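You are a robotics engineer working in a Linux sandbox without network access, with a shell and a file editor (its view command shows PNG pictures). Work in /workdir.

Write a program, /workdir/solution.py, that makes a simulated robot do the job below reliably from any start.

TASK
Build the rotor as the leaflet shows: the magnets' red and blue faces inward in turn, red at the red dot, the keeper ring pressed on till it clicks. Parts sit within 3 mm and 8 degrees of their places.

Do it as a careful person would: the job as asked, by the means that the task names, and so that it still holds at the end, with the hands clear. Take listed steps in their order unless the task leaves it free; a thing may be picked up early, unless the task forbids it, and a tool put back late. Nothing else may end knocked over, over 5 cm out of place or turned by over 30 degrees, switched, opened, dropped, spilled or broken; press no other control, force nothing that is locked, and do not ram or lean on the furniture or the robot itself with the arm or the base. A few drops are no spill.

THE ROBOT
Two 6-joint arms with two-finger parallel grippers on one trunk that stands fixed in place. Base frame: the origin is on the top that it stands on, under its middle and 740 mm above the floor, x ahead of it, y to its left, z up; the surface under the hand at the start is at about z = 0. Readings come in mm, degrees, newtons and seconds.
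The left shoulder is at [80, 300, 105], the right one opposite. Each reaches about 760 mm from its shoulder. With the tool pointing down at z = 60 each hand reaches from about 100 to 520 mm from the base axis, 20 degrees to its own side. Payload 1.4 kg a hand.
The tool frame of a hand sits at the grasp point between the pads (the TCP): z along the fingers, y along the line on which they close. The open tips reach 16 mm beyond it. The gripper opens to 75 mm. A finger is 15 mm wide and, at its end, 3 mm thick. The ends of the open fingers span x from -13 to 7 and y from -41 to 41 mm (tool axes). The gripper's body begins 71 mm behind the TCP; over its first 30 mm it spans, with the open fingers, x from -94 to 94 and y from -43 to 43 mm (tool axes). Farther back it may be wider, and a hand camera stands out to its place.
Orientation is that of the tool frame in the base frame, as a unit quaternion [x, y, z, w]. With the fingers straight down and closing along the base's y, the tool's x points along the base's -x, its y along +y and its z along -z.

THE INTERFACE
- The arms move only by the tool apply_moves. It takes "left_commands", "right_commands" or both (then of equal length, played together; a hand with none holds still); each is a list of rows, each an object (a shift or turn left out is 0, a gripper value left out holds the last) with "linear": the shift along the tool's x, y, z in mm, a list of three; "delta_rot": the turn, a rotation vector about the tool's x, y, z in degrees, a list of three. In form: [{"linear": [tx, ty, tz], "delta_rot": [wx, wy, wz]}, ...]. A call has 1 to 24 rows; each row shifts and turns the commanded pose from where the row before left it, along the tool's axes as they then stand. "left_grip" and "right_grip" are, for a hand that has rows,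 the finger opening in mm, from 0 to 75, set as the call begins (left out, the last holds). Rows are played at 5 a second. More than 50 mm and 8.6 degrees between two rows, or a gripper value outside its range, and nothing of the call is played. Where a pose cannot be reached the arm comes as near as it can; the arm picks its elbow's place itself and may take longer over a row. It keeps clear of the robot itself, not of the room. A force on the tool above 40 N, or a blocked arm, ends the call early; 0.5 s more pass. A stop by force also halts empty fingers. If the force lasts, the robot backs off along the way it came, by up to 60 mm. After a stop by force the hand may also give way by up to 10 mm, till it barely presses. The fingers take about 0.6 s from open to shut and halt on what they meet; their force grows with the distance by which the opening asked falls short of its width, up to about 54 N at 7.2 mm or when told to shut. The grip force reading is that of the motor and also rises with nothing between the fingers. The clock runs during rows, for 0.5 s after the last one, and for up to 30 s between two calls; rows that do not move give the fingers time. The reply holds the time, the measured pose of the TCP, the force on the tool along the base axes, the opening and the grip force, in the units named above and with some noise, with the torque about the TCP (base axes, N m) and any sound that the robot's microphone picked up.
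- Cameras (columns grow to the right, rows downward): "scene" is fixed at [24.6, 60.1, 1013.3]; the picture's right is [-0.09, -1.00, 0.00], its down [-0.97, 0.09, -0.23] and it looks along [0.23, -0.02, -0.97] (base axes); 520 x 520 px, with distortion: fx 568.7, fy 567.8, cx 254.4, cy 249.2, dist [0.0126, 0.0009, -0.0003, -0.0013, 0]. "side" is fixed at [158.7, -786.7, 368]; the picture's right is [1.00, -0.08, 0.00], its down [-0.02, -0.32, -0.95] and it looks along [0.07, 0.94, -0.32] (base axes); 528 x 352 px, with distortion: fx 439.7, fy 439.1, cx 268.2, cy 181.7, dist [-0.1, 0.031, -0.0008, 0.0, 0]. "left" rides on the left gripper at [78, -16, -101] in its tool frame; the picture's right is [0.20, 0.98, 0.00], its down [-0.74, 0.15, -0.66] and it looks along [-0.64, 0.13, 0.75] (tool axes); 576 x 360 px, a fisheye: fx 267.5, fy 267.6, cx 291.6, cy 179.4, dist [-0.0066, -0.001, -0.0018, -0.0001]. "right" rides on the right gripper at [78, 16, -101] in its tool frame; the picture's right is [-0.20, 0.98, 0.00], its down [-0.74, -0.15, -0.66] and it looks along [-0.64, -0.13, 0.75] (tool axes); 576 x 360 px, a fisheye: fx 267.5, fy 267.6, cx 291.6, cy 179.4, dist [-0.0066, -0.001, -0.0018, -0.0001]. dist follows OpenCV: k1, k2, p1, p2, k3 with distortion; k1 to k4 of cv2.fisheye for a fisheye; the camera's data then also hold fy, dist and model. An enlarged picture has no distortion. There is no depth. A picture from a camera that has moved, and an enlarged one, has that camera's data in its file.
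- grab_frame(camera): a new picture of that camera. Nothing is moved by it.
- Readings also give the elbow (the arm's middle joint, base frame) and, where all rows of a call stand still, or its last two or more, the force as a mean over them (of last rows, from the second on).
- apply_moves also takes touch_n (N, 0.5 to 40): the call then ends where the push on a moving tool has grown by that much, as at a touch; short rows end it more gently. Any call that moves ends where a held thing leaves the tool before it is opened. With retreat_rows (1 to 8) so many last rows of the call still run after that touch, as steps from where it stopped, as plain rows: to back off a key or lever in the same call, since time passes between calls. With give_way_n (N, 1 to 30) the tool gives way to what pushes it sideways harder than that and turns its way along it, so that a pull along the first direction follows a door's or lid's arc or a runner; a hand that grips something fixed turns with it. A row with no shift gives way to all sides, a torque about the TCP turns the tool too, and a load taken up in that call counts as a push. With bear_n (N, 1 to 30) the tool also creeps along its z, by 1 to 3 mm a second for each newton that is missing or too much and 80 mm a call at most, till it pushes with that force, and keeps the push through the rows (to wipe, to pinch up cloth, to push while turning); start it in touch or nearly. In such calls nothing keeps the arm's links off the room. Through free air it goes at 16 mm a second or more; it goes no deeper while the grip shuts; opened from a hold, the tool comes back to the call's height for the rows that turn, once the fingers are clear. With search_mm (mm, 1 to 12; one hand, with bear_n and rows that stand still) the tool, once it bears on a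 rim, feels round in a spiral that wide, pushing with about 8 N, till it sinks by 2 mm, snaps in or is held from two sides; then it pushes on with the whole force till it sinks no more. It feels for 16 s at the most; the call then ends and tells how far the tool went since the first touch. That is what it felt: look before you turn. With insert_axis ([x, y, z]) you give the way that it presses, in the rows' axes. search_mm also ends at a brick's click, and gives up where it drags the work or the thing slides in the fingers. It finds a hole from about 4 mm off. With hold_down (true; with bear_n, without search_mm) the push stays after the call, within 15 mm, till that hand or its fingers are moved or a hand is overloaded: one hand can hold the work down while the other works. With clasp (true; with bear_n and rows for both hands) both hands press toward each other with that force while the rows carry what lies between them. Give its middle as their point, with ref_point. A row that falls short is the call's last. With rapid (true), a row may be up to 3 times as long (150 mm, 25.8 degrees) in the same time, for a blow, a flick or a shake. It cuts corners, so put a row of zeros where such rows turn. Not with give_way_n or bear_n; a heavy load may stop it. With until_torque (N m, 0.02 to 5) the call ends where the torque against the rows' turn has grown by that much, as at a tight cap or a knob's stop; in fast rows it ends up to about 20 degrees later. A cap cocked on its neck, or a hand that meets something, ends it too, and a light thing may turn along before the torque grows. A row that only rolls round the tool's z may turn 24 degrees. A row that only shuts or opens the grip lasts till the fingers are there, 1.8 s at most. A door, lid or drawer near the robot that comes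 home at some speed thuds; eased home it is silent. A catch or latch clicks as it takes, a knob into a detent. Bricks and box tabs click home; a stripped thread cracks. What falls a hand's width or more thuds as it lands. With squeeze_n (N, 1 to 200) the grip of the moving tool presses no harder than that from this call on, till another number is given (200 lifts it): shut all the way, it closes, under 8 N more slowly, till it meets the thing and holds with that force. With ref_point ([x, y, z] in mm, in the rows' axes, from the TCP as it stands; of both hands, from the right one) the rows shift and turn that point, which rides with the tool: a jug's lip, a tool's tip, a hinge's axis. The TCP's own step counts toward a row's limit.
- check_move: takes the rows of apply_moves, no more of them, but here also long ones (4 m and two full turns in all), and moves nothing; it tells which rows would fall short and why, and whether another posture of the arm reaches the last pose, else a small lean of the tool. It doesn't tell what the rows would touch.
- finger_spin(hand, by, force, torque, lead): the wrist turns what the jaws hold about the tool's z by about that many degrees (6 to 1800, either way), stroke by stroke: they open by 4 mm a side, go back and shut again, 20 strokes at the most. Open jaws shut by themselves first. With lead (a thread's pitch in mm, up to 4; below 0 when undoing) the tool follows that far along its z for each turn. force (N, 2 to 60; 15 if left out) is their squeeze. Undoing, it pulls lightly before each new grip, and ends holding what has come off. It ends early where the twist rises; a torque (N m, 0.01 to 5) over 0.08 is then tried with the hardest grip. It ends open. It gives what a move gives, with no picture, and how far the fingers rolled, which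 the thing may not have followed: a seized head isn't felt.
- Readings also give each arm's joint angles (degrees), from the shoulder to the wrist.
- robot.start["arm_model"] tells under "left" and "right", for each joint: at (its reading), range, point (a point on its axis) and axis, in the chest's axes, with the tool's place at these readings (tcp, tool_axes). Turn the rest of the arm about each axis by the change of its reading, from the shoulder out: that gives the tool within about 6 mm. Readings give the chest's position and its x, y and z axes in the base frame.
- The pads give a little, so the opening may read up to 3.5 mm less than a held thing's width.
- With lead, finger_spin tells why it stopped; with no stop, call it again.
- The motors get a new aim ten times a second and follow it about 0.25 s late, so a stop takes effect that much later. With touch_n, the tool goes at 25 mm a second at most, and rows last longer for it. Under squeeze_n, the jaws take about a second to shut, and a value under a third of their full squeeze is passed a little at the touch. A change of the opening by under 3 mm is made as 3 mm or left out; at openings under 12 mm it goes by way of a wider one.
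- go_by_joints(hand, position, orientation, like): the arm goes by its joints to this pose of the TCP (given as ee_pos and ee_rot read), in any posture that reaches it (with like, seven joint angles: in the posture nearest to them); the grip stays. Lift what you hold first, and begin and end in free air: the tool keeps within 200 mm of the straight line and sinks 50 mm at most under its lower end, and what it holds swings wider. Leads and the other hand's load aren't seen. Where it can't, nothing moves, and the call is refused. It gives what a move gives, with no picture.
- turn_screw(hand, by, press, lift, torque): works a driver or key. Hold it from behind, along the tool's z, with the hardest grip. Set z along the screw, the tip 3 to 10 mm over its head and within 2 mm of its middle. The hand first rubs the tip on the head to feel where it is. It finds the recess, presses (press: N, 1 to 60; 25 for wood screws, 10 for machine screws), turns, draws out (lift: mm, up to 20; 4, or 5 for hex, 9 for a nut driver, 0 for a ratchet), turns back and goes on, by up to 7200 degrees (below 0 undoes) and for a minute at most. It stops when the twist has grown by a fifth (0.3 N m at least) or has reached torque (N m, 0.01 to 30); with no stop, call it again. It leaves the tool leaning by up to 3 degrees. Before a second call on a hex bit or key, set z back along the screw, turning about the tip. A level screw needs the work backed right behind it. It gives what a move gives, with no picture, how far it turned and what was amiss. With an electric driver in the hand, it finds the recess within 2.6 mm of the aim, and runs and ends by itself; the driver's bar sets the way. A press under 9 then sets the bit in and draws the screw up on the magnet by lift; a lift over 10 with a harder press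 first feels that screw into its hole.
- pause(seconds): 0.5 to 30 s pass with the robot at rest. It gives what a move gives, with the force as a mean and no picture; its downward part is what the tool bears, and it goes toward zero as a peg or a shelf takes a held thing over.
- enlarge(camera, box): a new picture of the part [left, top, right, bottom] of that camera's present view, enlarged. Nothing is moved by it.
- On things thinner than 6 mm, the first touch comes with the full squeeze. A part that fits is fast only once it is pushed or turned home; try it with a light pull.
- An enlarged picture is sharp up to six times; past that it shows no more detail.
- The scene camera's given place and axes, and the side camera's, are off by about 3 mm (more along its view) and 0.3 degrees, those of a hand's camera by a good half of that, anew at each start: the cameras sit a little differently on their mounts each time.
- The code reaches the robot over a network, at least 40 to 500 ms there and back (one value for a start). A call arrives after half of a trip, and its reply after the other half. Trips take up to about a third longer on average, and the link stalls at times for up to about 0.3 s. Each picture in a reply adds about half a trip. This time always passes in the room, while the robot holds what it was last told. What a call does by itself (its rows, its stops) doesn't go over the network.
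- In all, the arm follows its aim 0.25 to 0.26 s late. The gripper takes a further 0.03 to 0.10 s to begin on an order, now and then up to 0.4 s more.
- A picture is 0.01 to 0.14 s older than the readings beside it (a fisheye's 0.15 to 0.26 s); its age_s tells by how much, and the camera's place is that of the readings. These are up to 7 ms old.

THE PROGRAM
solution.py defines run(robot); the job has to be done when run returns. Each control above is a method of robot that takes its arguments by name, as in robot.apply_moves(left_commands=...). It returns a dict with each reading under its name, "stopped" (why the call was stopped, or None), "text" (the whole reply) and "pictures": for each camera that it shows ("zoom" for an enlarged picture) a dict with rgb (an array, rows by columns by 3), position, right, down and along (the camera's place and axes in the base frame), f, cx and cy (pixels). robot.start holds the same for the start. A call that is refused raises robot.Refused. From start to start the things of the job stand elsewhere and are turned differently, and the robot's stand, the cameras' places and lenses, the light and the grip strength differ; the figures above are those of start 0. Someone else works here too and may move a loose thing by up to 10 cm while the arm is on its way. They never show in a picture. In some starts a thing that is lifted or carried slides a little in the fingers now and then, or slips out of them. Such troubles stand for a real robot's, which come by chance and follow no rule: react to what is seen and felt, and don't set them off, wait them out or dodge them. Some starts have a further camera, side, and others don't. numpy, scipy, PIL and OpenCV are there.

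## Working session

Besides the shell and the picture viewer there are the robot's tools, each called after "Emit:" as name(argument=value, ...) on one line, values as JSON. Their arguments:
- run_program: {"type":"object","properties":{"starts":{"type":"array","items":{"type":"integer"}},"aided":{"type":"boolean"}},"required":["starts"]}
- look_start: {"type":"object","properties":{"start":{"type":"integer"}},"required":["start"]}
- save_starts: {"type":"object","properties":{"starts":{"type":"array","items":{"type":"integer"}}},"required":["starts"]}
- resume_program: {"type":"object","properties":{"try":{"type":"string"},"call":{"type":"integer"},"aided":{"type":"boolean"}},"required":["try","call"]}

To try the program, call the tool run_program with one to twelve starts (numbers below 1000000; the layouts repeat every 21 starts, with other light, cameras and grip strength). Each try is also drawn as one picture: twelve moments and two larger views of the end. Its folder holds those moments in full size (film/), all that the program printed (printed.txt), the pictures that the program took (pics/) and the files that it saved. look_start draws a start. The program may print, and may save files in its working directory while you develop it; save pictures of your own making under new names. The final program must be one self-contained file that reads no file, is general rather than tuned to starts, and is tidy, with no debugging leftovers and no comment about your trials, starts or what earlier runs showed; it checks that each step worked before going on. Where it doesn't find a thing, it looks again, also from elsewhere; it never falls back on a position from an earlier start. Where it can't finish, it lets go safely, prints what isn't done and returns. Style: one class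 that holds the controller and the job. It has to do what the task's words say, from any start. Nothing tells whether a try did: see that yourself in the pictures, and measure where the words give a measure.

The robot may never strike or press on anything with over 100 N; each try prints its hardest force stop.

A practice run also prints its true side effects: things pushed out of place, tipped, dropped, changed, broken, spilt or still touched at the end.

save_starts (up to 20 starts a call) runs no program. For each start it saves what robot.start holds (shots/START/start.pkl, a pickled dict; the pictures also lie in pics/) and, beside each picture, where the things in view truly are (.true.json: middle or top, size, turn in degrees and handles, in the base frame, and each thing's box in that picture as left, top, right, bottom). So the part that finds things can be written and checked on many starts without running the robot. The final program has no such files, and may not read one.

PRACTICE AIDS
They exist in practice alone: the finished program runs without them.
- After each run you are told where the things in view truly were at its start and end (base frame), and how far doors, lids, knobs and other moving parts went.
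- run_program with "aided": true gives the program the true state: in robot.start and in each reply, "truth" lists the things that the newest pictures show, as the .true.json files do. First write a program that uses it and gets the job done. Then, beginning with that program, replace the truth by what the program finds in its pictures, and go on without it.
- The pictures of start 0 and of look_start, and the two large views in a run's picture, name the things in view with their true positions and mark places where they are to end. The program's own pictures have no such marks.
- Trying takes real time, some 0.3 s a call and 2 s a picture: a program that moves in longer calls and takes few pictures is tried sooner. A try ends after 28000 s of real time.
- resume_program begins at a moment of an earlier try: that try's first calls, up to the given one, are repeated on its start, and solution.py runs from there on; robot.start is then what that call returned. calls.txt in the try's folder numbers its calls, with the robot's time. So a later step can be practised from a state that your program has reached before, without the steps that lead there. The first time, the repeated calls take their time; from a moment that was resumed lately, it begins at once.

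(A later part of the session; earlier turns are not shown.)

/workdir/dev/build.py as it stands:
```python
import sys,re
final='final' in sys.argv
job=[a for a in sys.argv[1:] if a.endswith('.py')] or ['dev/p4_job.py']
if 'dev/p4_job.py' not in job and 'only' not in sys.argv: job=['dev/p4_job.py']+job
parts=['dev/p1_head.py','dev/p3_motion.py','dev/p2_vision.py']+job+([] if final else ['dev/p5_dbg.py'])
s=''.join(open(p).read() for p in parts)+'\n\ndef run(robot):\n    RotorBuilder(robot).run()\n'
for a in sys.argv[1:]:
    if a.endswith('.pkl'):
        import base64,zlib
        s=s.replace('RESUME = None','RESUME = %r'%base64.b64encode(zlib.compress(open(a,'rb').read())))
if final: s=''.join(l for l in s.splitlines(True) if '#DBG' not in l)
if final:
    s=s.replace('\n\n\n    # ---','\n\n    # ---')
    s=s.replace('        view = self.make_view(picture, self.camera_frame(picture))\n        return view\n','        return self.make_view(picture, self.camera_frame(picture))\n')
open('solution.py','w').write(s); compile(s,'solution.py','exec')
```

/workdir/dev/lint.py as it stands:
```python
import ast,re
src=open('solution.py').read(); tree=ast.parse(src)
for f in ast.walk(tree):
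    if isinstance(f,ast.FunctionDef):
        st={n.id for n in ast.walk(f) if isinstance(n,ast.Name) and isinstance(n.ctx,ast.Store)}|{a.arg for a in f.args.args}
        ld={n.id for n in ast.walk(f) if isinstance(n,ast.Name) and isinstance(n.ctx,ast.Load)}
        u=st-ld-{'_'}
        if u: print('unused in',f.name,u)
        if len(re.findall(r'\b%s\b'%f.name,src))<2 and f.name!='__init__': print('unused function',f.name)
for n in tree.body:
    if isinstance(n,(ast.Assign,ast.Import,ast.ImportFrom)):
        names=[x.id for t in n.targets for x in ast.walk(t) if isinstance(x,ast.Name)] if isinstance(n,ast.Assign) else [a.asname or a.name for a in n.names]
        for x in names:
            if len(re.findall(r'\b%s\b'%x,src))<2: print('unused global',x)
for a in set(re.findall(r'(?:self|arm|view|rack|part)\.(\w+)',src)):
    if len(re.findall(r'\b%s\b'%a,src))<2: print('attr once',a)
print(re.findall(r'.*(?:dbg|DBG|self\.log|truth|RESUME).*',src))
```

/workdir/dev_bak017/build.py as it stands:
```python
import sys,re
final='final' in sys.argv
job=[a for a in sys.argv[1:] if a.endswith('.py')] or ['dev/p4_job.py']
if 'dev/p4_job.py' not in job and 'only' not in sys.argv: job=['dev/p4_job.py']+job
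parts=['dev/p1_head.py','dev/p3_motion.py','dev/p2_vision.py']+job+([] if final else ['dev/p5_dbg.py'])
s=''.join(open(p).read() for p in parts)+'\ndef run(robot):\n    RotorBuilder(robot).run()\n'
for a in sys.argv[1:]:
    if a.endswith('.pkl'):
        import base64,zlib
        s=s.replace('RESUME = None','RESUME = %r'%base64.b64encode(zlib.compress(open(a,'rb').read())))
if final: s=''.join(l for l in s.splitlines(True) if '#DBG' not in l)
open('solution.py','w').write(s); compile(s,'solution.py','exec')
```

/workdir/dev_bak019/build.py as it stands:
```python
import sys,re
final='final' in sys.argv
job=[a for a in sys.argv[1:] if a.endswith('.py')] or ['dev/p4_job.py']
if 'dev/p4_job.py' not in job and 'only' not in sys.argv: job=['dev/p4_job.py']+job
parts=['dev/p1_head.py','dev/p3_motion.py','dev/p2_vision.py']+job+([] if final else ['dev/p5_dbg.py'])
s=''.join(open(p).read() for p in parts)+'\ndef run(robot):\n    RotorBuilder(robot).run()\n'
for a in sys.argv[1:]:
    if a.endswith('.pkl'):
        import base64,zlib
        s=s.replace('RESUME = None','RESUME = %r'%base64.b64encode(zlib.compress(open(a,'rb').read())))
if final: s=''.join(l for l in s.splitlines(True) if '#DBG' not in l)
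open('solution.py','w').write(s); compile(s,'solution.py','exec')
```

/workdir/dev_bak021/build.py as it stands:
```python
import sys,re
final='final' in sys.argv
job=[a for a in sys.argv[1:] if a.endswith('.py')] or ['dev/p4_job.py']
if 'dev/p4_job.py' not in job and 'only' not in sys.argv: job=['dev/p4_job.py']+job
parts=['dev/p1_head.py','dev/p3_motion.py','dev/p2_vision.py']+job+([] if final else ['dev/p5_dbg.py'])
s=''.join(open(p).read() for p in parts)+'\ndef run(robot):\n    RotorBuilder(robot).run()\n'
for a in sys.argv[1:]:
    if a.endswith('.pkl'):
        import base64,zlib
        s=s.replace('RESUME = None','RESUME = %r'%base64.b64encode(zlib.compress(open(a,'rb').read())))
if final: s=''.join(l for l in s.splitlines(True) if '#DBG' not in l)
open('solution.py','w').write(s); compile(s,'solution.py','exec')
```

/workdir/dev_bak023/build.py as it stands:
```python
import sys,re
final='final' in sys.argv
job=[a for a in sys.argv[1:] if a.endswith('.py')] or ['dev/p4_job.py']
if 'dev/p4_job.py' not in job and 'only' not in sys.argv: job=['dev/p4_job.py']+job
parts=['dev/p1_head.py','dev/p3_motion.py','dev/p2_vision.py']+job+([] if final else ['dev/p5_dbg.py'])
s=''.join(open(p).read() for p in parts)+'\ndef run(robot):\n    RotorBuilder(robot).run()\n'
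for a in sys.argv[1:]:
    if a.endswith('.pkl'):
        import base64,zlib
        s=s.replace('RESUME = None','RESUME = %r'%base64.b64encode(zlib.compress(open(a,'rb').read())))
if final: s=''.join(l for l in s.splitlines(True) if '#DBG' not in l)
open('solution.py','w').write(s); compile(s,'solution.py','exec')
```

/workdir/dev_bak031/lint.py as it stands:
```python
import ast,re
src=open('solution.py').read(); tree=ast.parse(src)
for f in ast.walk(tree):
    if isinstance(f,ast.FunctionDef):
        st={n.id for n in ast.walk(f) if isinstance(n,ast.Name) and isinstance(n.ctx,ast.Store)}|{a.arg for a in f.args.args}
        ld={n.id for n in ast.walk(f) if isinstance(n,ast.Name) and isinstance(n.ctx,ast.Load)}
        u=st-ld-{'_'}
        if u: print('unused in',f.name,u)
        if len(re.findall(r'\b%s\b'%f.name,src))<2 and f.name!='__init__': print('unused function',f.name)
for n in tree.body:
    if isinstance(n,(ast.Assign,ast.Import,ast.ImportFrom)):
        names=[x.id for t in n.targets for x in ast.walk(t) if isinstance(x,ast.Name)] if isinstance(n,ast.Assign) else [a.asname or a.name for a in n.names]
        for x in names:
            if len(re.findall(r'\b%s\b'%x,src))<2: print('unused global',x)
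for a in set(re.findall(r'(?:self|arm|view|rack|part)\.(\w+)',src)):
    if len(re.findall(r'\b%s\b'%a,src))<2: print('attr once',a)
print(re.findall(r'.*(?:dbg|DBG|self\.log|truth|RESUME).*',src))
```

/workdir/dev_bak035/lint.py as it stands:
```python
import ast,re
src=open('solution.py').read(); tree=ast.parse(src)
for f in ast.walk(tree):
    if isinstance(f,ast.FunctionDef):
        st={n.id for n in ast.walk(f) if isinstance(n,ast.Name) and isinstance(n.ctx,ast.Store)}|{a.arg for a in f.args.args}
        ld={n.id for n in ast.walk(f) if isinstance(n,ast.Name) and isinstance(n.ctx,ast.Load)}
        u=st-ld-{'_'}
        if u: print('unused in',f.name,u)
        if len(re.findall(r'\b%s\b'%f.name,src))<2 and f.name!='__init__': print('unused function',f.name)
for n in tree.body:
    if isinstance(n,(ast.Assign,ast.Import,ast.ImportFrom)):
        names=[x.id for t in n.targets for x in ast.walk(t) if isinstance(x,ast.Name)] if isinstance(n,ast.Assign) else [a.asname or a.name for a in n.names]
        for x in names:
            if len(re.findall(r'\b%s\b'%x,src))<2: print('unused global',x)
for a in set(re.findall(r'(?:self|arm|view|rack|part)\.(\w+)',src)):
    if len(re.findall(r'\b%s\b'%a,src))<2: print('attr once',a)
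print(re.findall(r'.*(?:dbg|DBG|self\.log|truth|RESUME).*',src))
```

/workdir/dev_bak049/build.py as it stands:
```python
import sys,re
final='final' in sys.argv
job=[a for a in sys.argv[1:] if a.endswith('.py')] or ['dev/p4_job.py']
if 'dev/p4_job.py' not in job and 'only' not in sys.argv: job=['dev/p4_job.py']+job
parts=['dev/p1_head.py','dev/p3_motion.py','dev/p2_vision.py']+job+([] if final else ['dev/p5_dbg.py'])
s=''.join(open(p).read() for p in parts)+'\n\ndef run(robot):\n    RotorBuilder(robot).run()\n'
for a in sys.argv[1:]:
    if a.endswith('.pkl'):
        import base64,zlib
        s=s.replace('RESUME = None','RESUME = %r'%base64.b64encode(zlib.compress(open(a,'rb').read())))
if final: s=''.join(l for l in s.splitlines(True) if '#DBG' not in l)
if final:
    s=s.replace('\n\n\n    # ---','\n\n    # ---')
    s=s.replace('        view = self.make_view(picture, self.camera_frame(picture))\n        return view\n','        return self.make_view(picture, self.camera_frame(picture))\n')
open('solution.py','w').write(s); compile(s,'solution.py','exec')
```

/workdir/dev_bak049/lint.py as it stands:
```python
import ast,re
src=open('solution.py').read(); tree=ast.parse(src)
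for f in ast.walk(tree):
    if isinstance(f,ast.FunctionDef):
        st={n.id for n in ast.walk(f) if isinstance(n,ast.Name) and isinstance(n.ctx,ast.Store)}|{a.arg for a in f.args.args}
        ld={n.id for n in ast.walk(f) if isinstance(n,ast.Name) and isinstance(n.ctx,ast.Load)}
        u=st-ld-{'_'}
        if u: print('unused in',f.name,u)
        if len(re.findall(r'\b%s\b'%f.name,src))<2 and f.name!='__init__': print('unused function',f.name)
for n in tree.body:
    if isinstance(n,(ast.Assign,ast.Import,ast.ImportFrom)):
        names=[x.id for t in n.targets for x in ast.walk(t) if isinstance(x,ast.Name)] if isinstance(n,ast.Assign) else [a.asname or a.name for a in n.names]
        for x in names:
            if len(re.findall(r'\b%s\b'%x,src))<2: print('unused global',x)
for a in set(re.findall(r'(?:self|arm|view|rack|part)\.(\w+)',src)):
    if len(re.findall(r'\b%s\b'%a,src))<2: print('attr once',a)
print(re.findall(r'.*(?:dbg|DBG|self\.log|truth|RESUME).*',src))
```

View /workdir/dev/m2.png

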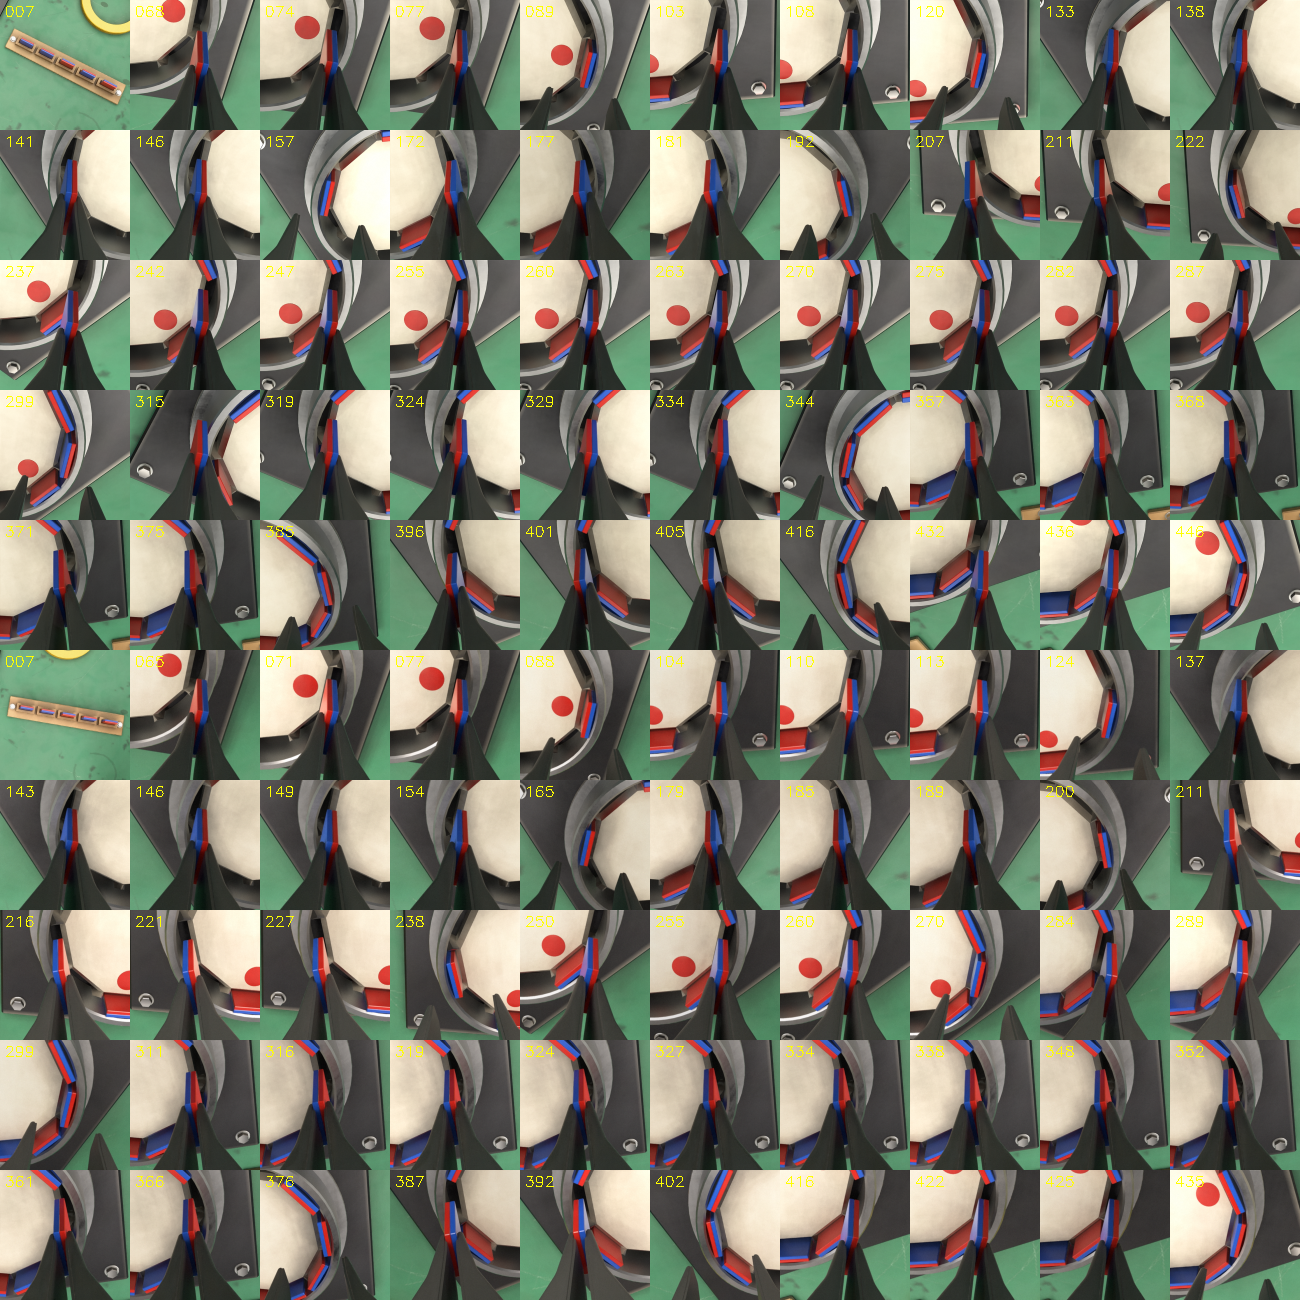

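```bash
cd /workdir && for r in 033 040 054; do for d in runs/${r}_*; do echo -n "$(grep -c enlarge $d/calls.txt) "; done; echo; done; python3 dev/build.py
```

```text
46 39 40 45 41 43 41 46 50 43 43 43 
44 41 44 38 43 41 79 37 40 43 36 42 
52 40 42 44 46 39 39 38 45 52 43 41 
```

Emit:
run_program(starts=[97,101], aided=true)

```text
start 97: the program ran to its end; ended at 497 s after 410 calls; force stops 0; side effects: none; picture: runs/055_start97/film.png
truly, at the start (base frame, mm): steel rotor ring middle [412.0, 272.0, 15.0], turned 107.0 degrees; rotor magnet middle [235.0, 335.0, 20.0], turned -90.0 degrees; rotor magnet middle [235.0, 295.0, 20.0], turned -90.0 degrees; rotor magnet middle [235.0, 255.0, 20.0], turned 90.0 degrees; rotor magnet middle [235.0, 215.0, 20.0], turned -90.0 degrees; rotor magnet middle [235.0, 175.0, 20.0], turned 90.0 degrees; rotor magnet middle [235.0, -115.0, 20.0], turned 90.0 degrees; rotor magnet middle [235.0, -155.0, 20.0], turned 90.0 degrees; rotor magnet middle [235.0, -195.0, 20.0], turned -90.0 degrees; rotor magnet middle [235.0, -235.0, 20.0], turned 90.0 degrees; rotor magnet middle [235.0, -275.0, 20.0], turned -90.0 degrees; keeper ring middle [406.0, -172.0, 6.0], turned 68.0 degrees; leaflet middle [620.0, -57.0, 133.0], turned -93.0 degrees
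truly, at the end (base frame, mm): steel rotor ring middle [320.0, 30.0, 25.0], turned 69.0 degrees; rotor magnet middle [358.0, 58.0, 25.0], turned 126.0 degrees; rotor magnet middle [306.0, 75.0, 25.0], turned -162.0 degrees; rotor magnet middle [335.0, 75.0, 25.0], turned -18.0 degrees; rotor magnet middle [367.0, 30.0, 25.0], turned -90.0 degrees; rotor magnet middle [358.0, 2.0, 25.0], turned 54.0 degrees; rotor magnet middle [305.0, -15.0, 25.0], turned -18.0 degrees; rotor magnet middle [273.0, 30.0, 25.0], turned -90.0 degrees; rotor magnet middle [282.0, 3.0, 25.0], turned 126.0 degrees; rotor magnet middle [335.0, -15.0, 25.0], turned -161.0 degrees; keeper ring middle [320.0, 30.0, 40.0], turned 83.0 degrees; long axle middle [235.0, -965.0, 101.0], turned -90.0 degrees
The rotor is built.

start 101: the program ran to its end; ended at 617 s after 457 calls; force stops 0; side effects: none; picture: runs/055_start101/film.png
truly, at the start (base frame, mm): steel rotor ring middle [404.0, 231.0, 15.0], turned 33.0 degrees; rotor magnet middle [235.0, 335.0, 20.0], turned -90.0 degrees; rotor magnet middle [235.0, 295.0, 20.0], turned -90.0 degrees; rotor magnet middle [235.0, 255.0, 20.0], turned 90.0 degrees; rotor magnet middle [235.0, 215.0, 20.0], turned -90.0 degrees; rotor magnet middle [235.0, 175.0, 20.0], turned 90.0 degrees; rotor magnet middle [235.0, -115.0, 20.0], turned 90.0 degrees; rotor magnet middle [235.0, -155.0, 20.0], turned 90.0 degrees; rotor magnet middle [235.0, -195.0, 20.0], turned -90.0 degrees; rotor magnet middle [235.0, -235.0, 20.0], turned 90.0 degrees; rotor magnet middle [235.0, -275.0, 20.0], turned -90.0 degrees; keeper ring middle [388.0, -226.0, 6.0], turned 26.0 degrees; leaflet middle [651.0, -15.0, 133.0],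 turned -97.0 degrees
truly, at the end (base frame, mm): steel rotor ring middle [320.0, 30.0, 25.0], turned 1.0 degrees; rotor magnet middle [358.0, 58.0, 25.0], turned 126.0 degrees; rotor magnet middle [335.0, 75.0, 25.0], turned -19.0 degrees; rotor magnet middle [367.0, 30.0, 25.0], turned -90.0 degrees; rotor magnet middle [282.0, 58.0, 25.0], turned 53.0 degrees; rotor magnet middle [358.0, 2.0, 25.0], turned 54.0 degrees; rotor magnet middle [305.0, -15.0, 25.0], turned -18.0 degrees; rotor magnet middle [272.0, 30.0, 25.0], turned -89.0 degrees; rotor magnet middle [335.0, -15.0, 25.0], turned -163.0 degrees; rotor magnet middle [282.0, 2.0, 25.0], turned 126.0 degrees; keeper ring middle [320.0, 30.0, 40.0], turned 50.0 degrees; long axle middle [235.0, -965.0, 101.0], turned -90.0 degrees
The rotor is built.
```

```bash
cd /workdir && cp final_054.py solution.py; for s in 97 101; do echo == $s; grep -c "BLOCKED" runs/055_start$s/log.txt; grep "MISSED\|NOT SEATED\|out of reach" runs/055_start$s/log.txt; grep "\] pocket" runs/055_start$s/log.txt | sed 's/.*pocket//' | paste - - - - -; grep -v "\] fit \|\] try " runs/055_start$s/log.txt | grep -B7 BLOCKED | cut -c1-170 | head -70; done
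```

```text
== 97
0
 0.94 0.85 0.71 0.56	 0.91 0.82 0.76 0.59	 0.94 0.91 0.65 0.65	 1.00 0.88 0.76 0.68	 1.00 0.85 0.74 0.65
 0.91 0.85 0.74 0.62	 0.91 0.85 0.74 0.62	 1.00 0.91 0.68 0.65	 0.97 0.88 0.74 0.65	 1.00 0.91 0.62 0.62
== 101
3
 0.94 0.85 0.68 0.68	 0.94 0.85 0.74 0.62	 1.00 0.76 0.62 0.59	 0.94 0.91 0.71 0.65	 0.94 0.85 0.62 0.65
 0.91 0.85 0.68 0.68	 0.91 0.91 0.76 0.65	 0.91 0.76 0.62 0.59	 0.94 0.85 0.71 0.68	 0.91 0.74 0.68 0.62
[  143 p38] line_up [0.  0.4 0.4] True
[  146 p38]   mv l 4 tip [339.7  74.   59. ] tilt [-0.2  0.1] yaw -18.2 w 3.90 F [0.3, -0.3, 0.1] 
[  146 p38] mid [ 2.4 -0.9 25.6]
[  148 p38]   mv l 3 tip [340.2  77.1  52.9] tilt [0.1 0.1] yaw -18.0 w 3.90 F [0.5, -1.5, 0.5] 
[  149 p38]   mv l 6 tip [339.7  76.   49.8] tilt [0.  0.2] yaw -18.2 w 3.90 F [4.0, -3.4, 12.9] 
[  149 p39] register [-1.1  0.9  0.8] [ 0.   0.2 -0.1]
[  149 p39] low [ 0.1 -3.  17.1] 50.51
[  149 p39] BLOCKED
--
[  154 p43] line_up [ 0.1 -0.2  1.5] True
[  157 p43]   mv l 4 tip [340.4  74.   59.2] tilt [-0. -0.] yaw -18.4 w 3.90 F [0.3, 0.5, 0.4] 
[  157 p43] mid [ 2.3 -0.8 26. ]
[  158 p43]   mv l 3 tip [340.4  76.7  52.2] tilt [ 0.1 -0. ] yaw -18.3 w 3.90 F [1.1, -1.6, -0.4] 
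[  160 p43]   mv l 6 tip [340.5  75.8  49.8] tilt [-0.2  0.1] yaw -18.4 w 3.90 F [2.6, -2.2, 9.8] 
[  160 p44] register [-2.  -0.2  0.9] [ 0.2  0.  -0.3]
[  160 p44] low [ 1.3 -3.1 17.5] 50.71
[  160 p44] BLOCKED
--
[  167 p50] line_up [ 0.2  0.1 -0.6] True
[  169 p50]   mv l 4 tip [337.6  75.8  56.6] tilt [-0.  -0.1] yaw -18.3 w 3.90 F [1.6, -0.6, 1.2] 
[  169 p50] mid [ 1.4 -1.7 23.3]
[  171 p50]   mv l 3 tip [339.5  77.   53.5] tilt [-0.2 -0.3] yaw -17.9 w 3.90 F [0.5, -0.1, 0.7] 
[  172 p50]   mv l 6 tip [338.1  76.1  49.5] tilt [-0.3 -0.4] yaw -18.2 w 3.90 F [2.7, -2.3, 8.8] 
[  172 p51] register [-0.6  0.3  1.8] [-0.  0. -0.]
[  172 p51] low [ 0.9 -1.9 18. ] 51.25
[  172 p51] BLOCKED
```

```bash
cd /workdir && md5sum solution.py final_054.py && python3 dev/lint.py && grep -n "open(\|print(\|^import\|^from\|^class " solution.py
```

```text
7ca0ef35ac96678750fc34c6dd4dfb67  solution.py
7ca0ef35ac96678750fc34c6dd4dfb67  final_054.py
[]
8:from itertools import product
9:from operator import itemgetter
10:from types import SimpleNamespace
12:import cv2
13:import numpy as np
14:from scipy.ndimage import gaussian_filter1d
15:from scipy.optimize import linear_sum_assignment, lsq_linear
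16:from scipy.spatial.transform import Rotation
58:class Missed(Exception):
141:class RotorBuilder:
1421:            print('The rotor is built.')
1423:            print(f'Not done, with {len(self.filled)} of {POLES} magnets seated and the keeper not fast: {reason}.')
```

Emit:
run_program(starts=[104,105,106,109,110,112,114,115,116,2028,3040,4014])

```text
start 104: the program ran to its end; ended at 703 s after 444 calls; force stops 0; side effects: none; picture: runs/056_start104/film.png
truly, at the start (base frame, mm): steel rotor ring middle [423.0, 237.0, 15.0], turned -161.0 degrees; rotor magnet middle [235.0, 335.0, 20.0], turned -90.0 degrees; rotor magnet middle [235.0, 295.0, 20.0], turned -90.0 degrees; rotor magnet middle [235.0, 255.0, 20.0], turned 90.0 degrees; rotor magnet middle [235.0, 215.0, 20.0], turned -90.0 degrees; rotor magnet middle [235.0, 175.0, 20.0], turned 90.0 degrees; rotor magnet middle [235.0, -115.0, 20.0], turned 90.0 degrees; rotor magnet middle [235.0, -155.0, 20.0], turned 90.0 degrees; rotor magnet middle [235.0, -195.0, 20.0], turned -90.0 degrees; rotor magnet middle [235.0, -235.0, 20.0], turned 90.0 degrees; rotor magnet middle [235.0, -275.0, 20.0], turned -90.0 degrees; keeper ring middle [400.0, -209.0, 6.0], turned 75.0 degrees; leaflet middle [652.0, 43.0, 133.0], turned -95.0 degrees
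truly, at the end (base frame, mm): steel rotor ring middle [320.0, 30.0, 25.0], turned 166.0 degrees; rotor magnet middle [306.0, 75.0, 25.0], turned -163.0 degrees; rotor magnet middle [358.0, 2.0, 25.0], turned 54.0 degrees; rotor magnet middle [282.0, 58.0, 25.0], turned 54.0 degrees; rotor magnet middle [367.0, 30.0, 25.0], turned -90.0 degrees; rotor magnet middle [335.0, 75.0, 25.0], turned -18.0 degrees; rotor magnet middle [281.0, 2.0, 25.0], turned 126.0 degrees; rotor magnet middle [305.0, -15.0, 25.0], turned -18.0 degrees; rotor magnet middle [273.0, 30.0, 25.0], turned -90.0 degrees; rotor magnet middle [335.0, -15.0, 25.0], turned -161.0 degrees; rotor magnet middle [358.0, 58.0, 25.0], turned 127.0 degrees; keeper ring middle [320.0, 30.0, 40.0], turned 93.0 degrees; long axle middle [235.0, -965.0, 101.0], turned -90.0 degrees
The rotor is built.

start 105: the program ran to its end; ended at 577 s after 408 calls; force stops 0; side effects: none; picture: runs/056_start105/film.png
truly, at the start (base frame, mm): steel rotor ring middle [379.0, 299.0, 15.0], turned 144.0 degrees; rotor magnet middle [235.0, 335.0, 20.0], turned -90.0 degrees; rotor magnet middle [235.0, 295.0, 20.0], turned -90.0 degrees; rotor magnet middle [235.0, 255.0, 20.0], turned 90.0 degrees; rotor magnet middle [235.0, 215.0, 20.0], turned -90.0 degrees; rotor magnet middle [235.0, 175.0, 20.0], turned 90.0 degrees; rotor magnet middle [235.0, -115.0, 20.0], turned 90.0 degrees; rotor magnet middle [235.0, -155.0, 20.0], turned 90.0 degrees; rotor magnet middle [235.0, -195.0, 20.0], turned -90.0 degrees; rotor magnet middle [235.0, -235.0, 20.0], turned 90.0 degrees; rotor magnet middle [235.0, -275.0, 20.0], turned -90.0 degrees; keeper ring middle [363.0, -204.0, 6.0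], turned 174.0 degrees; leaflet middle [576.0, -59.0, 133.0], turned -98.0 degrees
truly, at the end (base frame, mm): steel rotor ring middle [320.0, 30.0, 25.0], turned 104.0 degrees; rotor magnet middle [359.0, 58.0, 25.0], turned 126.0 degrees; rotor magnet middle [334.0, 75.0, 25.0], turned -19.0 degrees; rotor magnet middle [367.0, 30.0, 25.0], turned -90.0 degrees; rotor magnet middle [282.0, 58.0, 25.0], turned 54.0 degrees; rotor magnet middle [358.0, 2.0, 25.0], turned 54.0 degrees; rotor magnet middle [305.0, -14.0, 25.0], turned -18.0 degrees; rotor magnet middle [273.0, 30.0, 25.0], turned -90.0 degrees; rotor magnet middle [335.0, -15.0, 25.0], turned -161.0 degrees; rotor magnet middle [282.0, 2.0, 25.0], turned 126.0 degrees; keeper ring middle [320.0, 30.0, 40.0], turned -167.0 degrees; long axle middle [235.0, -965.0, 101.0], turned -90.0 degrees
The rotor is built.

start 106: the program ran to its end; ended at 549 s after 378 calls; force stops 0; side effects: none; picture: runs/056_start106/film.png
truly, at the start (base frame, mm): steel rotor ring middle [383.0, 314.0, 15.0], turned -47.0 degrees; rotor magnet middle [235.0, 385.0, 20.0], turned -90.0 degrees; rotor magnet middle [235.0, 345.0, 20.0], turned -90.0 degrees; rotor magnet middle [235.0, 305.0, 20.0], turned 90.0 degrees; rotor magnet middle [235.0, 265.0, 20.0], turned -90.0 degrees; rotor magnet middle [235.0, 225.0, 20.0], turned 90.0 degrees; rotor magnet middle [235.0, -65.0, 20.0], turned 90.0 degrees; rotor magnet middle [235.0, -105.0, 20.0], turned 90.0 degrees; rotor magnet middle [235.0, -145.0, 20.0], turned -90.0 degrees; rotor magnet middle [235.0, -185.0, 20.0], turned 90.0 degrees; rotor magnet middle [235.0, -225.0, 20.0], turned -90.0 degrees; keeper ring middle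 [368.0, -128.0, 6.0], turned 34.0 degrees; leaflet middle [586.0, -23.0, 133.0], turned -84.0 degrees
truly, at the end (base frame, mm): steel rotor ring middle [320.0, 80.0, 25.0], turned -93.0 degrees; rotor magnet middle [335.0, 35.0, 25.0], turned -162.0 degrees; rotor magnet middle [305.0, 125.0, 25.0], turned -162.0 degrees; rotor magnet middle [282.0, 107.0, 25.0], turned 54.0 degrees; rotor magnet middle [335.0, 125.0, 25.0], turned -18.0 degrees; rotor magnet middle [367.0, 80.0, 25.0], turned -90.0 degrees; rotor magnet middle [358.0, 108.0, 25.0], turned 125.0 degrees; rotor magnet middle [358.0, 52.0, 25.0], turned 55.0 degrees; rotor magnet middle [273.0, 80.0, 25.0], turned -90.0 degrees; rotor magnet middle [305.0, 35.0, 25.0], turned -19.0 degrees; rotor magnet middle [282.0, 52.0, 25.0], turned 126.0 degrees; keeper ring middle [320.0, 80.0, 40.0], turned 75.0 degrees; long axle middle [235.0, -915.0, 101.0], turned -90.0 degrees
The rotor is built.

start 109: the program ran to its end; ended at 532 s after 430 calls; force stops 0; side effects: none; picture: runs/056_start109/film.png
truly, at the start (base frame, mm): steel rotor ring middle [405.0, 173.0, 15.0], turned 76.0 degrees; rotor magnet middle [235.0, 285.0, 20.0], turned -90.0 degrees; rotor magnet middle [235.0, 245.0, 20.0], turned -90.0 degrees; rotor magnet middle [235.0, 205.0, 20.0], turned 90.0 degrees; rotor magnet middle [235.0, 165.0, 20.0], turned -90.0 degrees; rotor magnet middle [235.0, 125.0, 20.0], turned 90.0 degrees; rotor magnet middle [235.0, -165.0, 20.0], turned 90.0 degrees; rotor magnet middle [235.0, -205.0, 20.0], turned 90.0 degrees; rotor magnet middle [235.0, -245.0, 20.0], turned -90.0 degrees; rotor magnet middle [235.0, -285.0, 20.0], turned 90.0 degrees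; rotor magnet middle [235.0, -325.0, 20.0], turned -90.0 degrees; keeper ring middle [383.0, -213.0, 6.0], turned 154.0 degrees; leaflet middle [627.0, -52.0, 133.0], turned -82.0 degrees
truly, at the end (base frame, mm): steel rotor ring middle [320.0, -20.0, 25.0], turned 54.0 degrees; rotor magnet middle [273.0, -20.0, 25.0], turned -90.0 degrees; rotor magnet middle [305.0, 24.0, 25.0], turned -162.0 degrees; rotor magnet middle [335.0, -65.0, 25.0], turned -162.0 degrees; rotor magnet middle [335.0, 24.0, 25.0], turned -18.0 degrees; rotor magnet middle [282.0, 8.0, 25.0], turned 54.0 degrees; rotor magnet middle [358.0, -48.0, 25.0], turned 54.0 degrees; rotor magnet middle [305.0, -65.0, 25.0], turned -18.0 degrees; rotor magnet middle [358.0, 8.0, 25.0], turned 126.0 degrees; rotor magnet middle [281.0, -48.0, 25.0], turned 126.0 degrees; rotor magnet middle [367.0, -20.0, 25.0], turned -90.0 degrees; keeper ring middle [320.0, -20.0, 40.0], turned 174.0 degrees
The rotor is built.

start 110: the program ran to its end; ended at 736 s after 558 calls; force stops 0; side effects: none; picture: runs/056_start110/film.png
truly, at the start (base frame, mm): steel rotor ring middle [391.0, 259.0, 15.0], turned -54.0 degrees; rotor magnet middle [235.0, 335.0, 20.0], turned -90.0 degrees; rotor magnet middle [235.0, 295.0, 20.0], turned -90.0 degrees; rotor magnet middle [235.0, 255.0, 20.0], turned 90.0 degrees; rotor magnet middle [235.0, 215.0, 20.0], turned -90.0 degrees; rotor magnet middle [235.0, 175.0, 20.0], turned 90.0 degrees; rotor magnet middle [235.0, -115.0, 20.0], turned 90.0 degrees; rotor magnet middle [235.0, -155.0, 20.0], turned 90.0 degrees; rotor magnet middle [235.0, -195.0, 20.0], turned -90.0 degrees; rotor magnet middle [235.0, -235.0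, 20.0], turned 90.0 degrees; rotor magnet middle [235.0, -275.0, 20.0], turned -90.0 degrees; keeper ring middle [345.0, -175.0, 6.0], turned -110.0 degrees; leaflet middle [617.0, -69.0, 133.0], turned -94.0 degrees
truly, at the end (base frame, mm): steel rotor ring middle [320.0, 30.0, 25.0], turned -95.0 degrees; rotor magnet middle [358.0, 57.0, 25.0], turned 125.0 degrees; rotor magnet middle [358.0, 3.0, 25.0], turned 54.0 degrees; rotor magnet middle [334.0, 75.0, 25.0], turned -18.0 degrees; rotor magnet middle [282.0, 58.0, 25.0], turned 53.0 degrees; rotor magnet middle [281.0, 2.0, 25.0], turned 126.0 degrees; rotor magnet middle [305.0, -15.0, 25.0], turned -18.0 degrees; rotor magnet middle [273.0, 30.0, 25.0], turned -91.0 degrees; rotor magnet middle [367.0, 30.0, 25.0], turned -90.0 degrees; rotor magnet middle [334.0, -15.0, 25.0], turned -162.0 degrees; keeper ring middle [320.0, 30.0, 40.0], turned -123.0 degrees; long axle middle [235.0, -965.0, 101.0], turned -90.0 degrees
The rotor is built.

start 112: the program ran to its end; ended at 488 s after 394 calls; force stops 0; side effects: none; picture: runs/056_start112/film.png
truly, at the start (base frame, mm): steel rotor ring middle [405.0, 254.0, 15.0], turned -159.0 degrees; rotor magnet middle [235.0, 335.0, 20.0], turned -90.0 degrees; rotor magnet middle [235.0, 295.0, 20.0], turned -90.0 degrees; rotor magnet middle [235.0, 255.0, 20.0], turned 90.0 degrees; rotor magnet middle [235.0, 215.0, 20.0], turned -90.0 degrees; rotor magnet middle [235.0, 175.0, 20.0], turned 90.0 degrees; rotor magnet middle [235.0, -115.0, 20.0], turned 90.0 degrees; rotor magnet middle [235.0, -155.0, 20.0], turned 90.0 degrees; rotor magnet middle [235.0, -195.0, 20.0], turned -90.0 degrees; rotor magnet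 middle [235.0, -235.0, 20.0], turned 90.0 degrees; rotor magnet middle [235.0, -275.0, 20.0], turned -90.0 degrees; keeper ring middle [393.0, -185.0, 6.0], turned 82.0 degrees; leaflet middle [637.0, 61.0, 133.0], turned -79.0 degrees
truly, at the end (base frame, mm): steel rotor ring middle [320.0, 30.0, 25.0], turned 165.0 degrees; rotor magnet middle [358.0, 58.0, 25.0], turned 126.0 degrees; rotor magnet middle [306.0, 75.0, 25.0], turned -162.0 degrees; rotor magnet middle [335.0, 75.0, 25.0], turned -18.0 degrees; rotor magnet middle [367.0, 30.0, 25.0], turned -90.0 degrees; rotor magnet middle [282.0, 58.0, 25.0], turned 55.0 degrees; rotor magnet middle [358.0, 2.0, 25.0], turned 54.0 degrees; rotor magnet middle [306.0, -15.0, 25.0], turned -18.0 degrees; rotor magnet middle [273.0, 30.0, 25.0], turned -90.0 degrees; rotor magnet middle [282.0, 2.0, 25.0], turned 126.0 degrees; rotor magnet middle [334.0, -15.0, 25.0], turned -162.0 degrees; keeper ring middle [320.0, 30.0, 40.0], turned 98.0 degrees; long axle middle [235.0, -965.0, 101.0], turned -90.0 degrees
The rotor is built.

start 114: the program ran to its end; ended at 479 s after 370 calls; force stops 0; side effects: none; picture: runs/056_start114/film.png
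truly, at the start (base frame, mm): steel rotor ring middle [366.0, 214.0, 15.0], turned 46.0 degrees; rotor magnet middle [235.0, 335.0, 20.0], turned -90.0 degrees; rotor magnet middle [235.0, 295.0, 20.0], turned -90.0 degrees; rotor magnet middle [235.0, 255.0, 20.0], turned 90.0 degrees; rotor magnet middle [235.0, 215.0, 20.0], turned -90.0 degrees; rotor magnet middle [235.0, 175.0, 20.0], turned 90.0 degrees; rotor magnet middle [235.0, -115.0, 20.0], turned 90.0 degrees; rotor magnet middle [235.0, -155.0, 20.0], turned 90.0 degrees; rotor magnet middle [235.0, -195.0, 20.0], turned -90.0 degrees; rotor magnet middle [235.0, -235.0, 20.0], turned 90.0 degrees; rotor magnet middle [235.0, -275.0, 20.0], turned -90.0 degrees; keeper ring middle [405.0, -187.0, 6.0], turned -60.0 degrees; leaflet middle [615.0, -102.0, 133.0], turned -91.0 degrees
truly, at the end (base frame, mm): steel rotor ring middle [320.0, 30.0, 25.0], turned 18.0 degrees; rotor magnet middle [358.0, 58.0, 25.0], turned 126.0 degrees; rotor magnet middle [335.0, 75.0, 25.0], turned -19.0 degrees; rotor magnet middle [367.0, 30.0, 25.0], turned -90.0 degrees; rotor magnet middle [358.0, 3.0, 25.0], turned 54.0 degrees; rotor magnet middle [305.0, -15.0, 25.0], turned -18.0 degrees; rotor magnet middle [273.0, 30.0, 25.0], turned -90.0 degrees; rotor magnet middle [282.0, 2.0, 25.0], turned 127.0 degrees; rotor magnet middle [334.0, -15.0, 25.0], turned -162.0 degrees; keeper ring middle [320.0, 30.0, 40.0], turned -45.0 degrees; long axle middle [235.0, -965.0, 101.0], turned -90.0 degrees
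The rotor is built.

start 115: the program ran to its end; ended at 459 s after 370 calls; force stops 0; side effects: none; picture: runs/056_start115/film.png
truly, at the start (base frame, mm): steel rotor ring middle [357.0, 211.0, 15.0], turned 132.0 degrees; rotor magnet middle [235.0, 335.0, 20.0], turned -90.0 degrees; rotor magnet middle [235.0, 295.0, 20.0], turned -90.0 degrees; rotor magnet middle [235.0, 255.0, 20.0], turned 90.0 degrees; rotor magnet middle [235.0, 215.0, 20.0], turned -90.0 degrees; rotor magnet middle [235.0, 175.0, 20.0], turned 90.0 degrees; rotor magnet middle [235.0, -115.0, 20.0], turned 90.0 degrees; rotor magnet middle [235.0, -155.0, 20.0], turned 90.0 degrees; rotor magnet middle [235.0, -195.0, 20.0], turned -90.0 degrees; rotor magnet middle [235.0, -235.0, 20.0], turned 90.0 degrees; rotor magnet middle [235.0, -275.0, 20.0], turned -90.0 degrees; keeper ring middle [372.0, -178.0, 6.0], turned 133.0 degrees; leaflet middle [642.0, 12.0, 133.0], turned -86.0 degrees
truly, at the end (base frame, mm): steel rotor ring middle [320.0, 30.0, 25.0], turned 105.0 degrees; rotor magnet middle [358.0, 57.0, 25.0], turned 126.0 degrees; rotor magnet middle [305.0, 75.0, 25.0], turned -162.0 degrees; rotor magnet middle [335.0, 74.0, 25.0], turned -18.0 degrees; rotor magnet middle [367.0, 30.0, 25.0], turned -90.0 degrees; rotor magnet middle [282.0, 57.0, 25.0], turned 54.0 degrees; rotor magnet middle [358.0, 2.0, 25.0], turned 54.0 degrees; rotor magnet middle [305.0, -15.0, 25.0], turned -18.0 degrees; rotor magnet middle [272.0, 30.0, 25.0], turned -90.0 degrees; rotor magnet middle [282.0, 2.0, 25.0], turned 126.0 degrees; rotor magnet middle [334.0, -15.0, 25.0], turned -162.0 degrees; keeper ring middle [320.0, 30.0, 40.0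], turned 147.0 degrees
The rotor is built.

start 116: the program ran to its end; ended at 567 s after 388 calls; force stops 0; side effects: none; picture: runs/056_start116/film.png
truly, at the start (base frame, mm): steel rotor ring middle [369.0, 199.0, 15.0], turned 82.0 degrees; rotor magnet middle [235.0, 335.0, 20.0], turned -90.0 degrees; rotor magnet middle [235.0, 295.0, 20.0], turned -90.0 degrees; rotor magnet middle [235.0, 255.0, 20.0], turned 90.0 degrees; rotor magnet middle [235.0, 215.0, 20.0], turned -90.0 degrees; rotor magnet middle [235.0, 175.0, 20.0], turned 90.0 degrees; rotor magnet middle [235.0, -115.0, 20.0], turned 90.0 degrees; rotor magnet middle [235.0, -155.0, 20.0], turned 90.0 degrees; rotor magnet middle [235.0, -195.0, 20.0], turned -90.0 degrees; rotor magnet middle [235.0, -235.0, 20.0], turned 90.0 degrees; rotor magnet middle [235.0, -275.0, 20.0], turned -90.0 degrees; keeper ring middle [413.0, -166.0, 6.0], turned -135.0 degrees; leaflet middle [648.0, -45.0, 133.0], turned -87.0 degrees
truly, at the end (base frame, mm): steel rotor ring middle [320.0, 30.0, 25.0], turned 58.0 degrees; rotor magnet middle [306.0, 75.0, 25.0], turned -162.0 degrees; rotor magnet middle [359.0, 2.0, 25.0], turned 55.0 degrees; rotor magnet middle [334.0, 75.0, 25.0], turned -18.0 degrees; rotor magnet middle [367.0, 30.0, 25.0], turned -89.0 degrees; rotor magnet middle [282.0, 58.0, 25.0], turned 54.0 degrees; rotor magnet middle [282.0, 2.0, 25.0], turned 126.0 degrees; rotor magnet middle [306.0, -15.0, 25.0], turned -17.0 degrees; rotor magnet middle [273.0, 30.0, 25.0], turned -90.0 degrees; rotor magnet middle [334.0, -15.0, 25.0], turned -162.0 degrees; rotor magnet middle [358.0, 58.0, 25.0], turned 126.0 degrees; keeper ring middle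 [320.0, 30.0, 40.0], turned -121.0 degrees
The rotor is built.

start 2028: the program ran to its end; ended at 560 s after 390 calls; force stops 0; side effects: none; picture: runs/056_start2028/film.png
truly, at the start (base frame, mm): steel rotor ring middle [357.0, 422.0, 15.0], turned 172.0 degrees; rotor magnet middle [235.0, 435.0, 20.0], turned -90.0 degrees; rotor magnet middle [235.0, 395.0, 20.0], turned -90.0 degrees; rotor magnet middle [235.0, 355.0, 20.0], turned 90.0 degrees; rotor magnet middle [235.0, 315.0, 20.0], turned -90.0 degrees; rotor magnet middle [235.0, 275.0, 20.0], turned 90.0 degrees; rotor magnet middle [235.0, -15.0, 20.0], turned 90.0 degrees; rotor magnet middle [235.0, -55.0, 20.0], turned 90.0 degrees; rotor magnet middle [235.0, -95.0, 20.0], turned -90.0 degrees; rotor magnet middle [235.0, -135.0, 20.0], turned 90.0 degrees; rotor magnet middle [235.0, -175.0, 20.0], turned -90.0 degrees; keeper ring middle [356.0, -85.0, 6.0], turned -46.0 degrees; leaflet middle [618.0, 14.0, 133.0], turned -90.0 degrees
truly, at the end (base frame, mm): steel rotor ring middle [320.0, 130.0, 25.0], turned 121.0 degrees; rotor magnet middle [334.0, 85.0, 25.0], turned -162.0 degrees; rotor magnet middle [273.0, 130.0, 25.0], turned -91.0 degrees; rotor magnet middle [282.0, 158.0, 25.0], turned 54.0 degrees; rotor magnet middle [335.0, 175.0, 25.0], turned -18.0 degrees; rotor magnet middle [367.0, 130.0, 25.0], turned -90.0 degrees; rotor magnet middle [306.0, 175.0, 25.0], turned -162.0 degrees; rotor magnet middle [358.0, 158.0, 25.0], turned 126.0 degrees; rotor magnet middle [305.0, 85.0, 25.0], turned -18.0 degrees; rotor magnet middle [359.0, 102.0, 25.0], turned 54.0 degrees; rotor magnet middle [282.0, 102.0, 25.0], turned 126.0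 degrees; keeper ring middle [320.0, 130.0, 40.0], turned -11.0 degrees; long axle middle [235.0, -865.0, 101.0], turned -90.0 degrees; planet carrier middle [-5.0, -830.0, 19.0], turned -90.0 degrees; rotor bell middle [235.0, -950.0, 34.0], turned -90.0 degrees
The rotor is built.

start 3040: the program ran to its end; ended at 492 s after 402 calls; force stops 0; side effects: none; picture: runs/056_start3040/film.png
truly, at the start (base frame, mm): steel rotor ring middle [379.0, 251.0, 15.0], turned -97.0 degrees; rotor magnet middle [235.0, 335.0, 20.0], turned -90.0 degrees; rotor magnet middle [235.0, 295.0, 20.0], turned -90.0 degrees; rotor magnet middle [235.0, 255.0, 20.0], turned 90.0 degrees; rotor magnet middle [235.0, 215.0, 20.0], turned -90.0 degrees; rotor magnet middle [235.0, 175.0, 20.0], turned 90.0 degrees; rotor magnet middle [235.0, -115.0, 20.0], turned 90.0 degrees; rotor magnet middle [235.0, -155.0, 20.0], turned 90.0 degrees; rotor magnet middle [235.0, -195.0, 20.0], turned -90.0 degrees; rotor magnet middle [235.0, -235.0, 20.0], turned 90.0 degrees; rotor magnet middle [235.0, -275.0, 20.0], turned -90.0 degrees; keeper ring middle [350.0, -258.0, 6.0], turned 123.0 degrees; leaflet middle [618.0, -4.0, 133.0], turned -102.0 degrees
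truly, at the end (base frame, mm): steel rotor ring middle [320.0, 30.0, 25.0], turned -132.0 degrees; rotor magnet middle [358.0, 3.0, 25.0], turned 53.0 degrees; rotor magnet middle [335.0, 75.0, 25.0], turned -18.0 degrees; rotor magnet middle [367.0, 30.0, 25.0], turned -91.0 degrees; rotor magnet middle [282.0, 3.0, 25.0], turned 126.0 degrees; rotor magnet middle [305.0, -14.0, 25.0], turned -18.0 degrees; rotor magnet middle [334.0, -15.0, 25.0], turned -162.0 degrees; rotor magnet middle [359.0, 58.0, 25.0], turned 126.0 degrees; keeper ring middle [320.0, 30.0, 40.0], turned 121.0 degrees
The rotor is built.

start 4014: the program ran to its end; ended at 595 s after 404 calls; force stops 0; side effects: none; picture: runs/056_start4014/film.png
truly, at the start (base frame, mm): steel rotor ring middle [393.0, 279.0, 15.0], turned 171.0 degrees; rotor magnet middle [235.0, 385.0, 20.0], turned -90.0 degrees; rotor magnet middle [235.0, 345.0, 20.0], turned -90.0 degrees; rotor magnet middle [235.0, 305.0, 20.0], turned 90.0 degrees; rotor magnet middle [235.0, 265.0, 20.0], turned -90.0 degrees; rotor magnet middle [235.0, 225.0, 20.0], turned 90.0 degrees; rotor magnet middle [235.0, -65.0, 20.0], turned 90.0 degrees; rotor magnet middle [235.0, -105.0, 20.0], turned 90.0 degrees; rotor magnet middle [235.0, -145.0, 20.0], turned -90.0 degrees; rotor magnet middle [235.0, -185.0, 20.0], turned 90.0 degrees; rotor magnet middle [235.0, -225.0, 20.0], turned -90.0 degrees; keeper ring middle [384.0, -113.0, 6.0], turned 59.0 degrees; leaflet middle [641.0, -6.0, 133.0], turned -81.0 degrees
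truly, at the end (base frame, mm): steel rotor ring middle [320.0, 80.0, 25.0], turned 131.0 degrees; rotor magnet middle [335.0, 35.0, 25.0], turned -161.0 degrees; rotor magnet middle [305.0, 125.0, 25.0], turned -162.0 degrees; rotor magnet middle [335.0, 125.0, 25.0], turned -17.0 degrees; rotor magnet middle [367.0, 80.0, 25.0], turned -89.0 degrees; rotor magnet middle [359.0, 108.0, 25.0], turned 127.0 degrees; rotor magnet middle [358.0, 52.0, 25.0], turned 54.0 degrees; rotor magnet middle [273.0, 80.0, 25.0], turned -90.0 degrees; rotor magnet middle [305.0, 36.0, 25.0], turned -18.0 degrees; rotor magnet middle [282.0, 52.0, 25.0], turned 126.0 degrees; keeper ring middle [320.0, 80.0, 40.0], turned 100.0 degrees; long axle middle [235.0, -915.0, 101.0], turned -90.0 degrees
The rotor is built.
```

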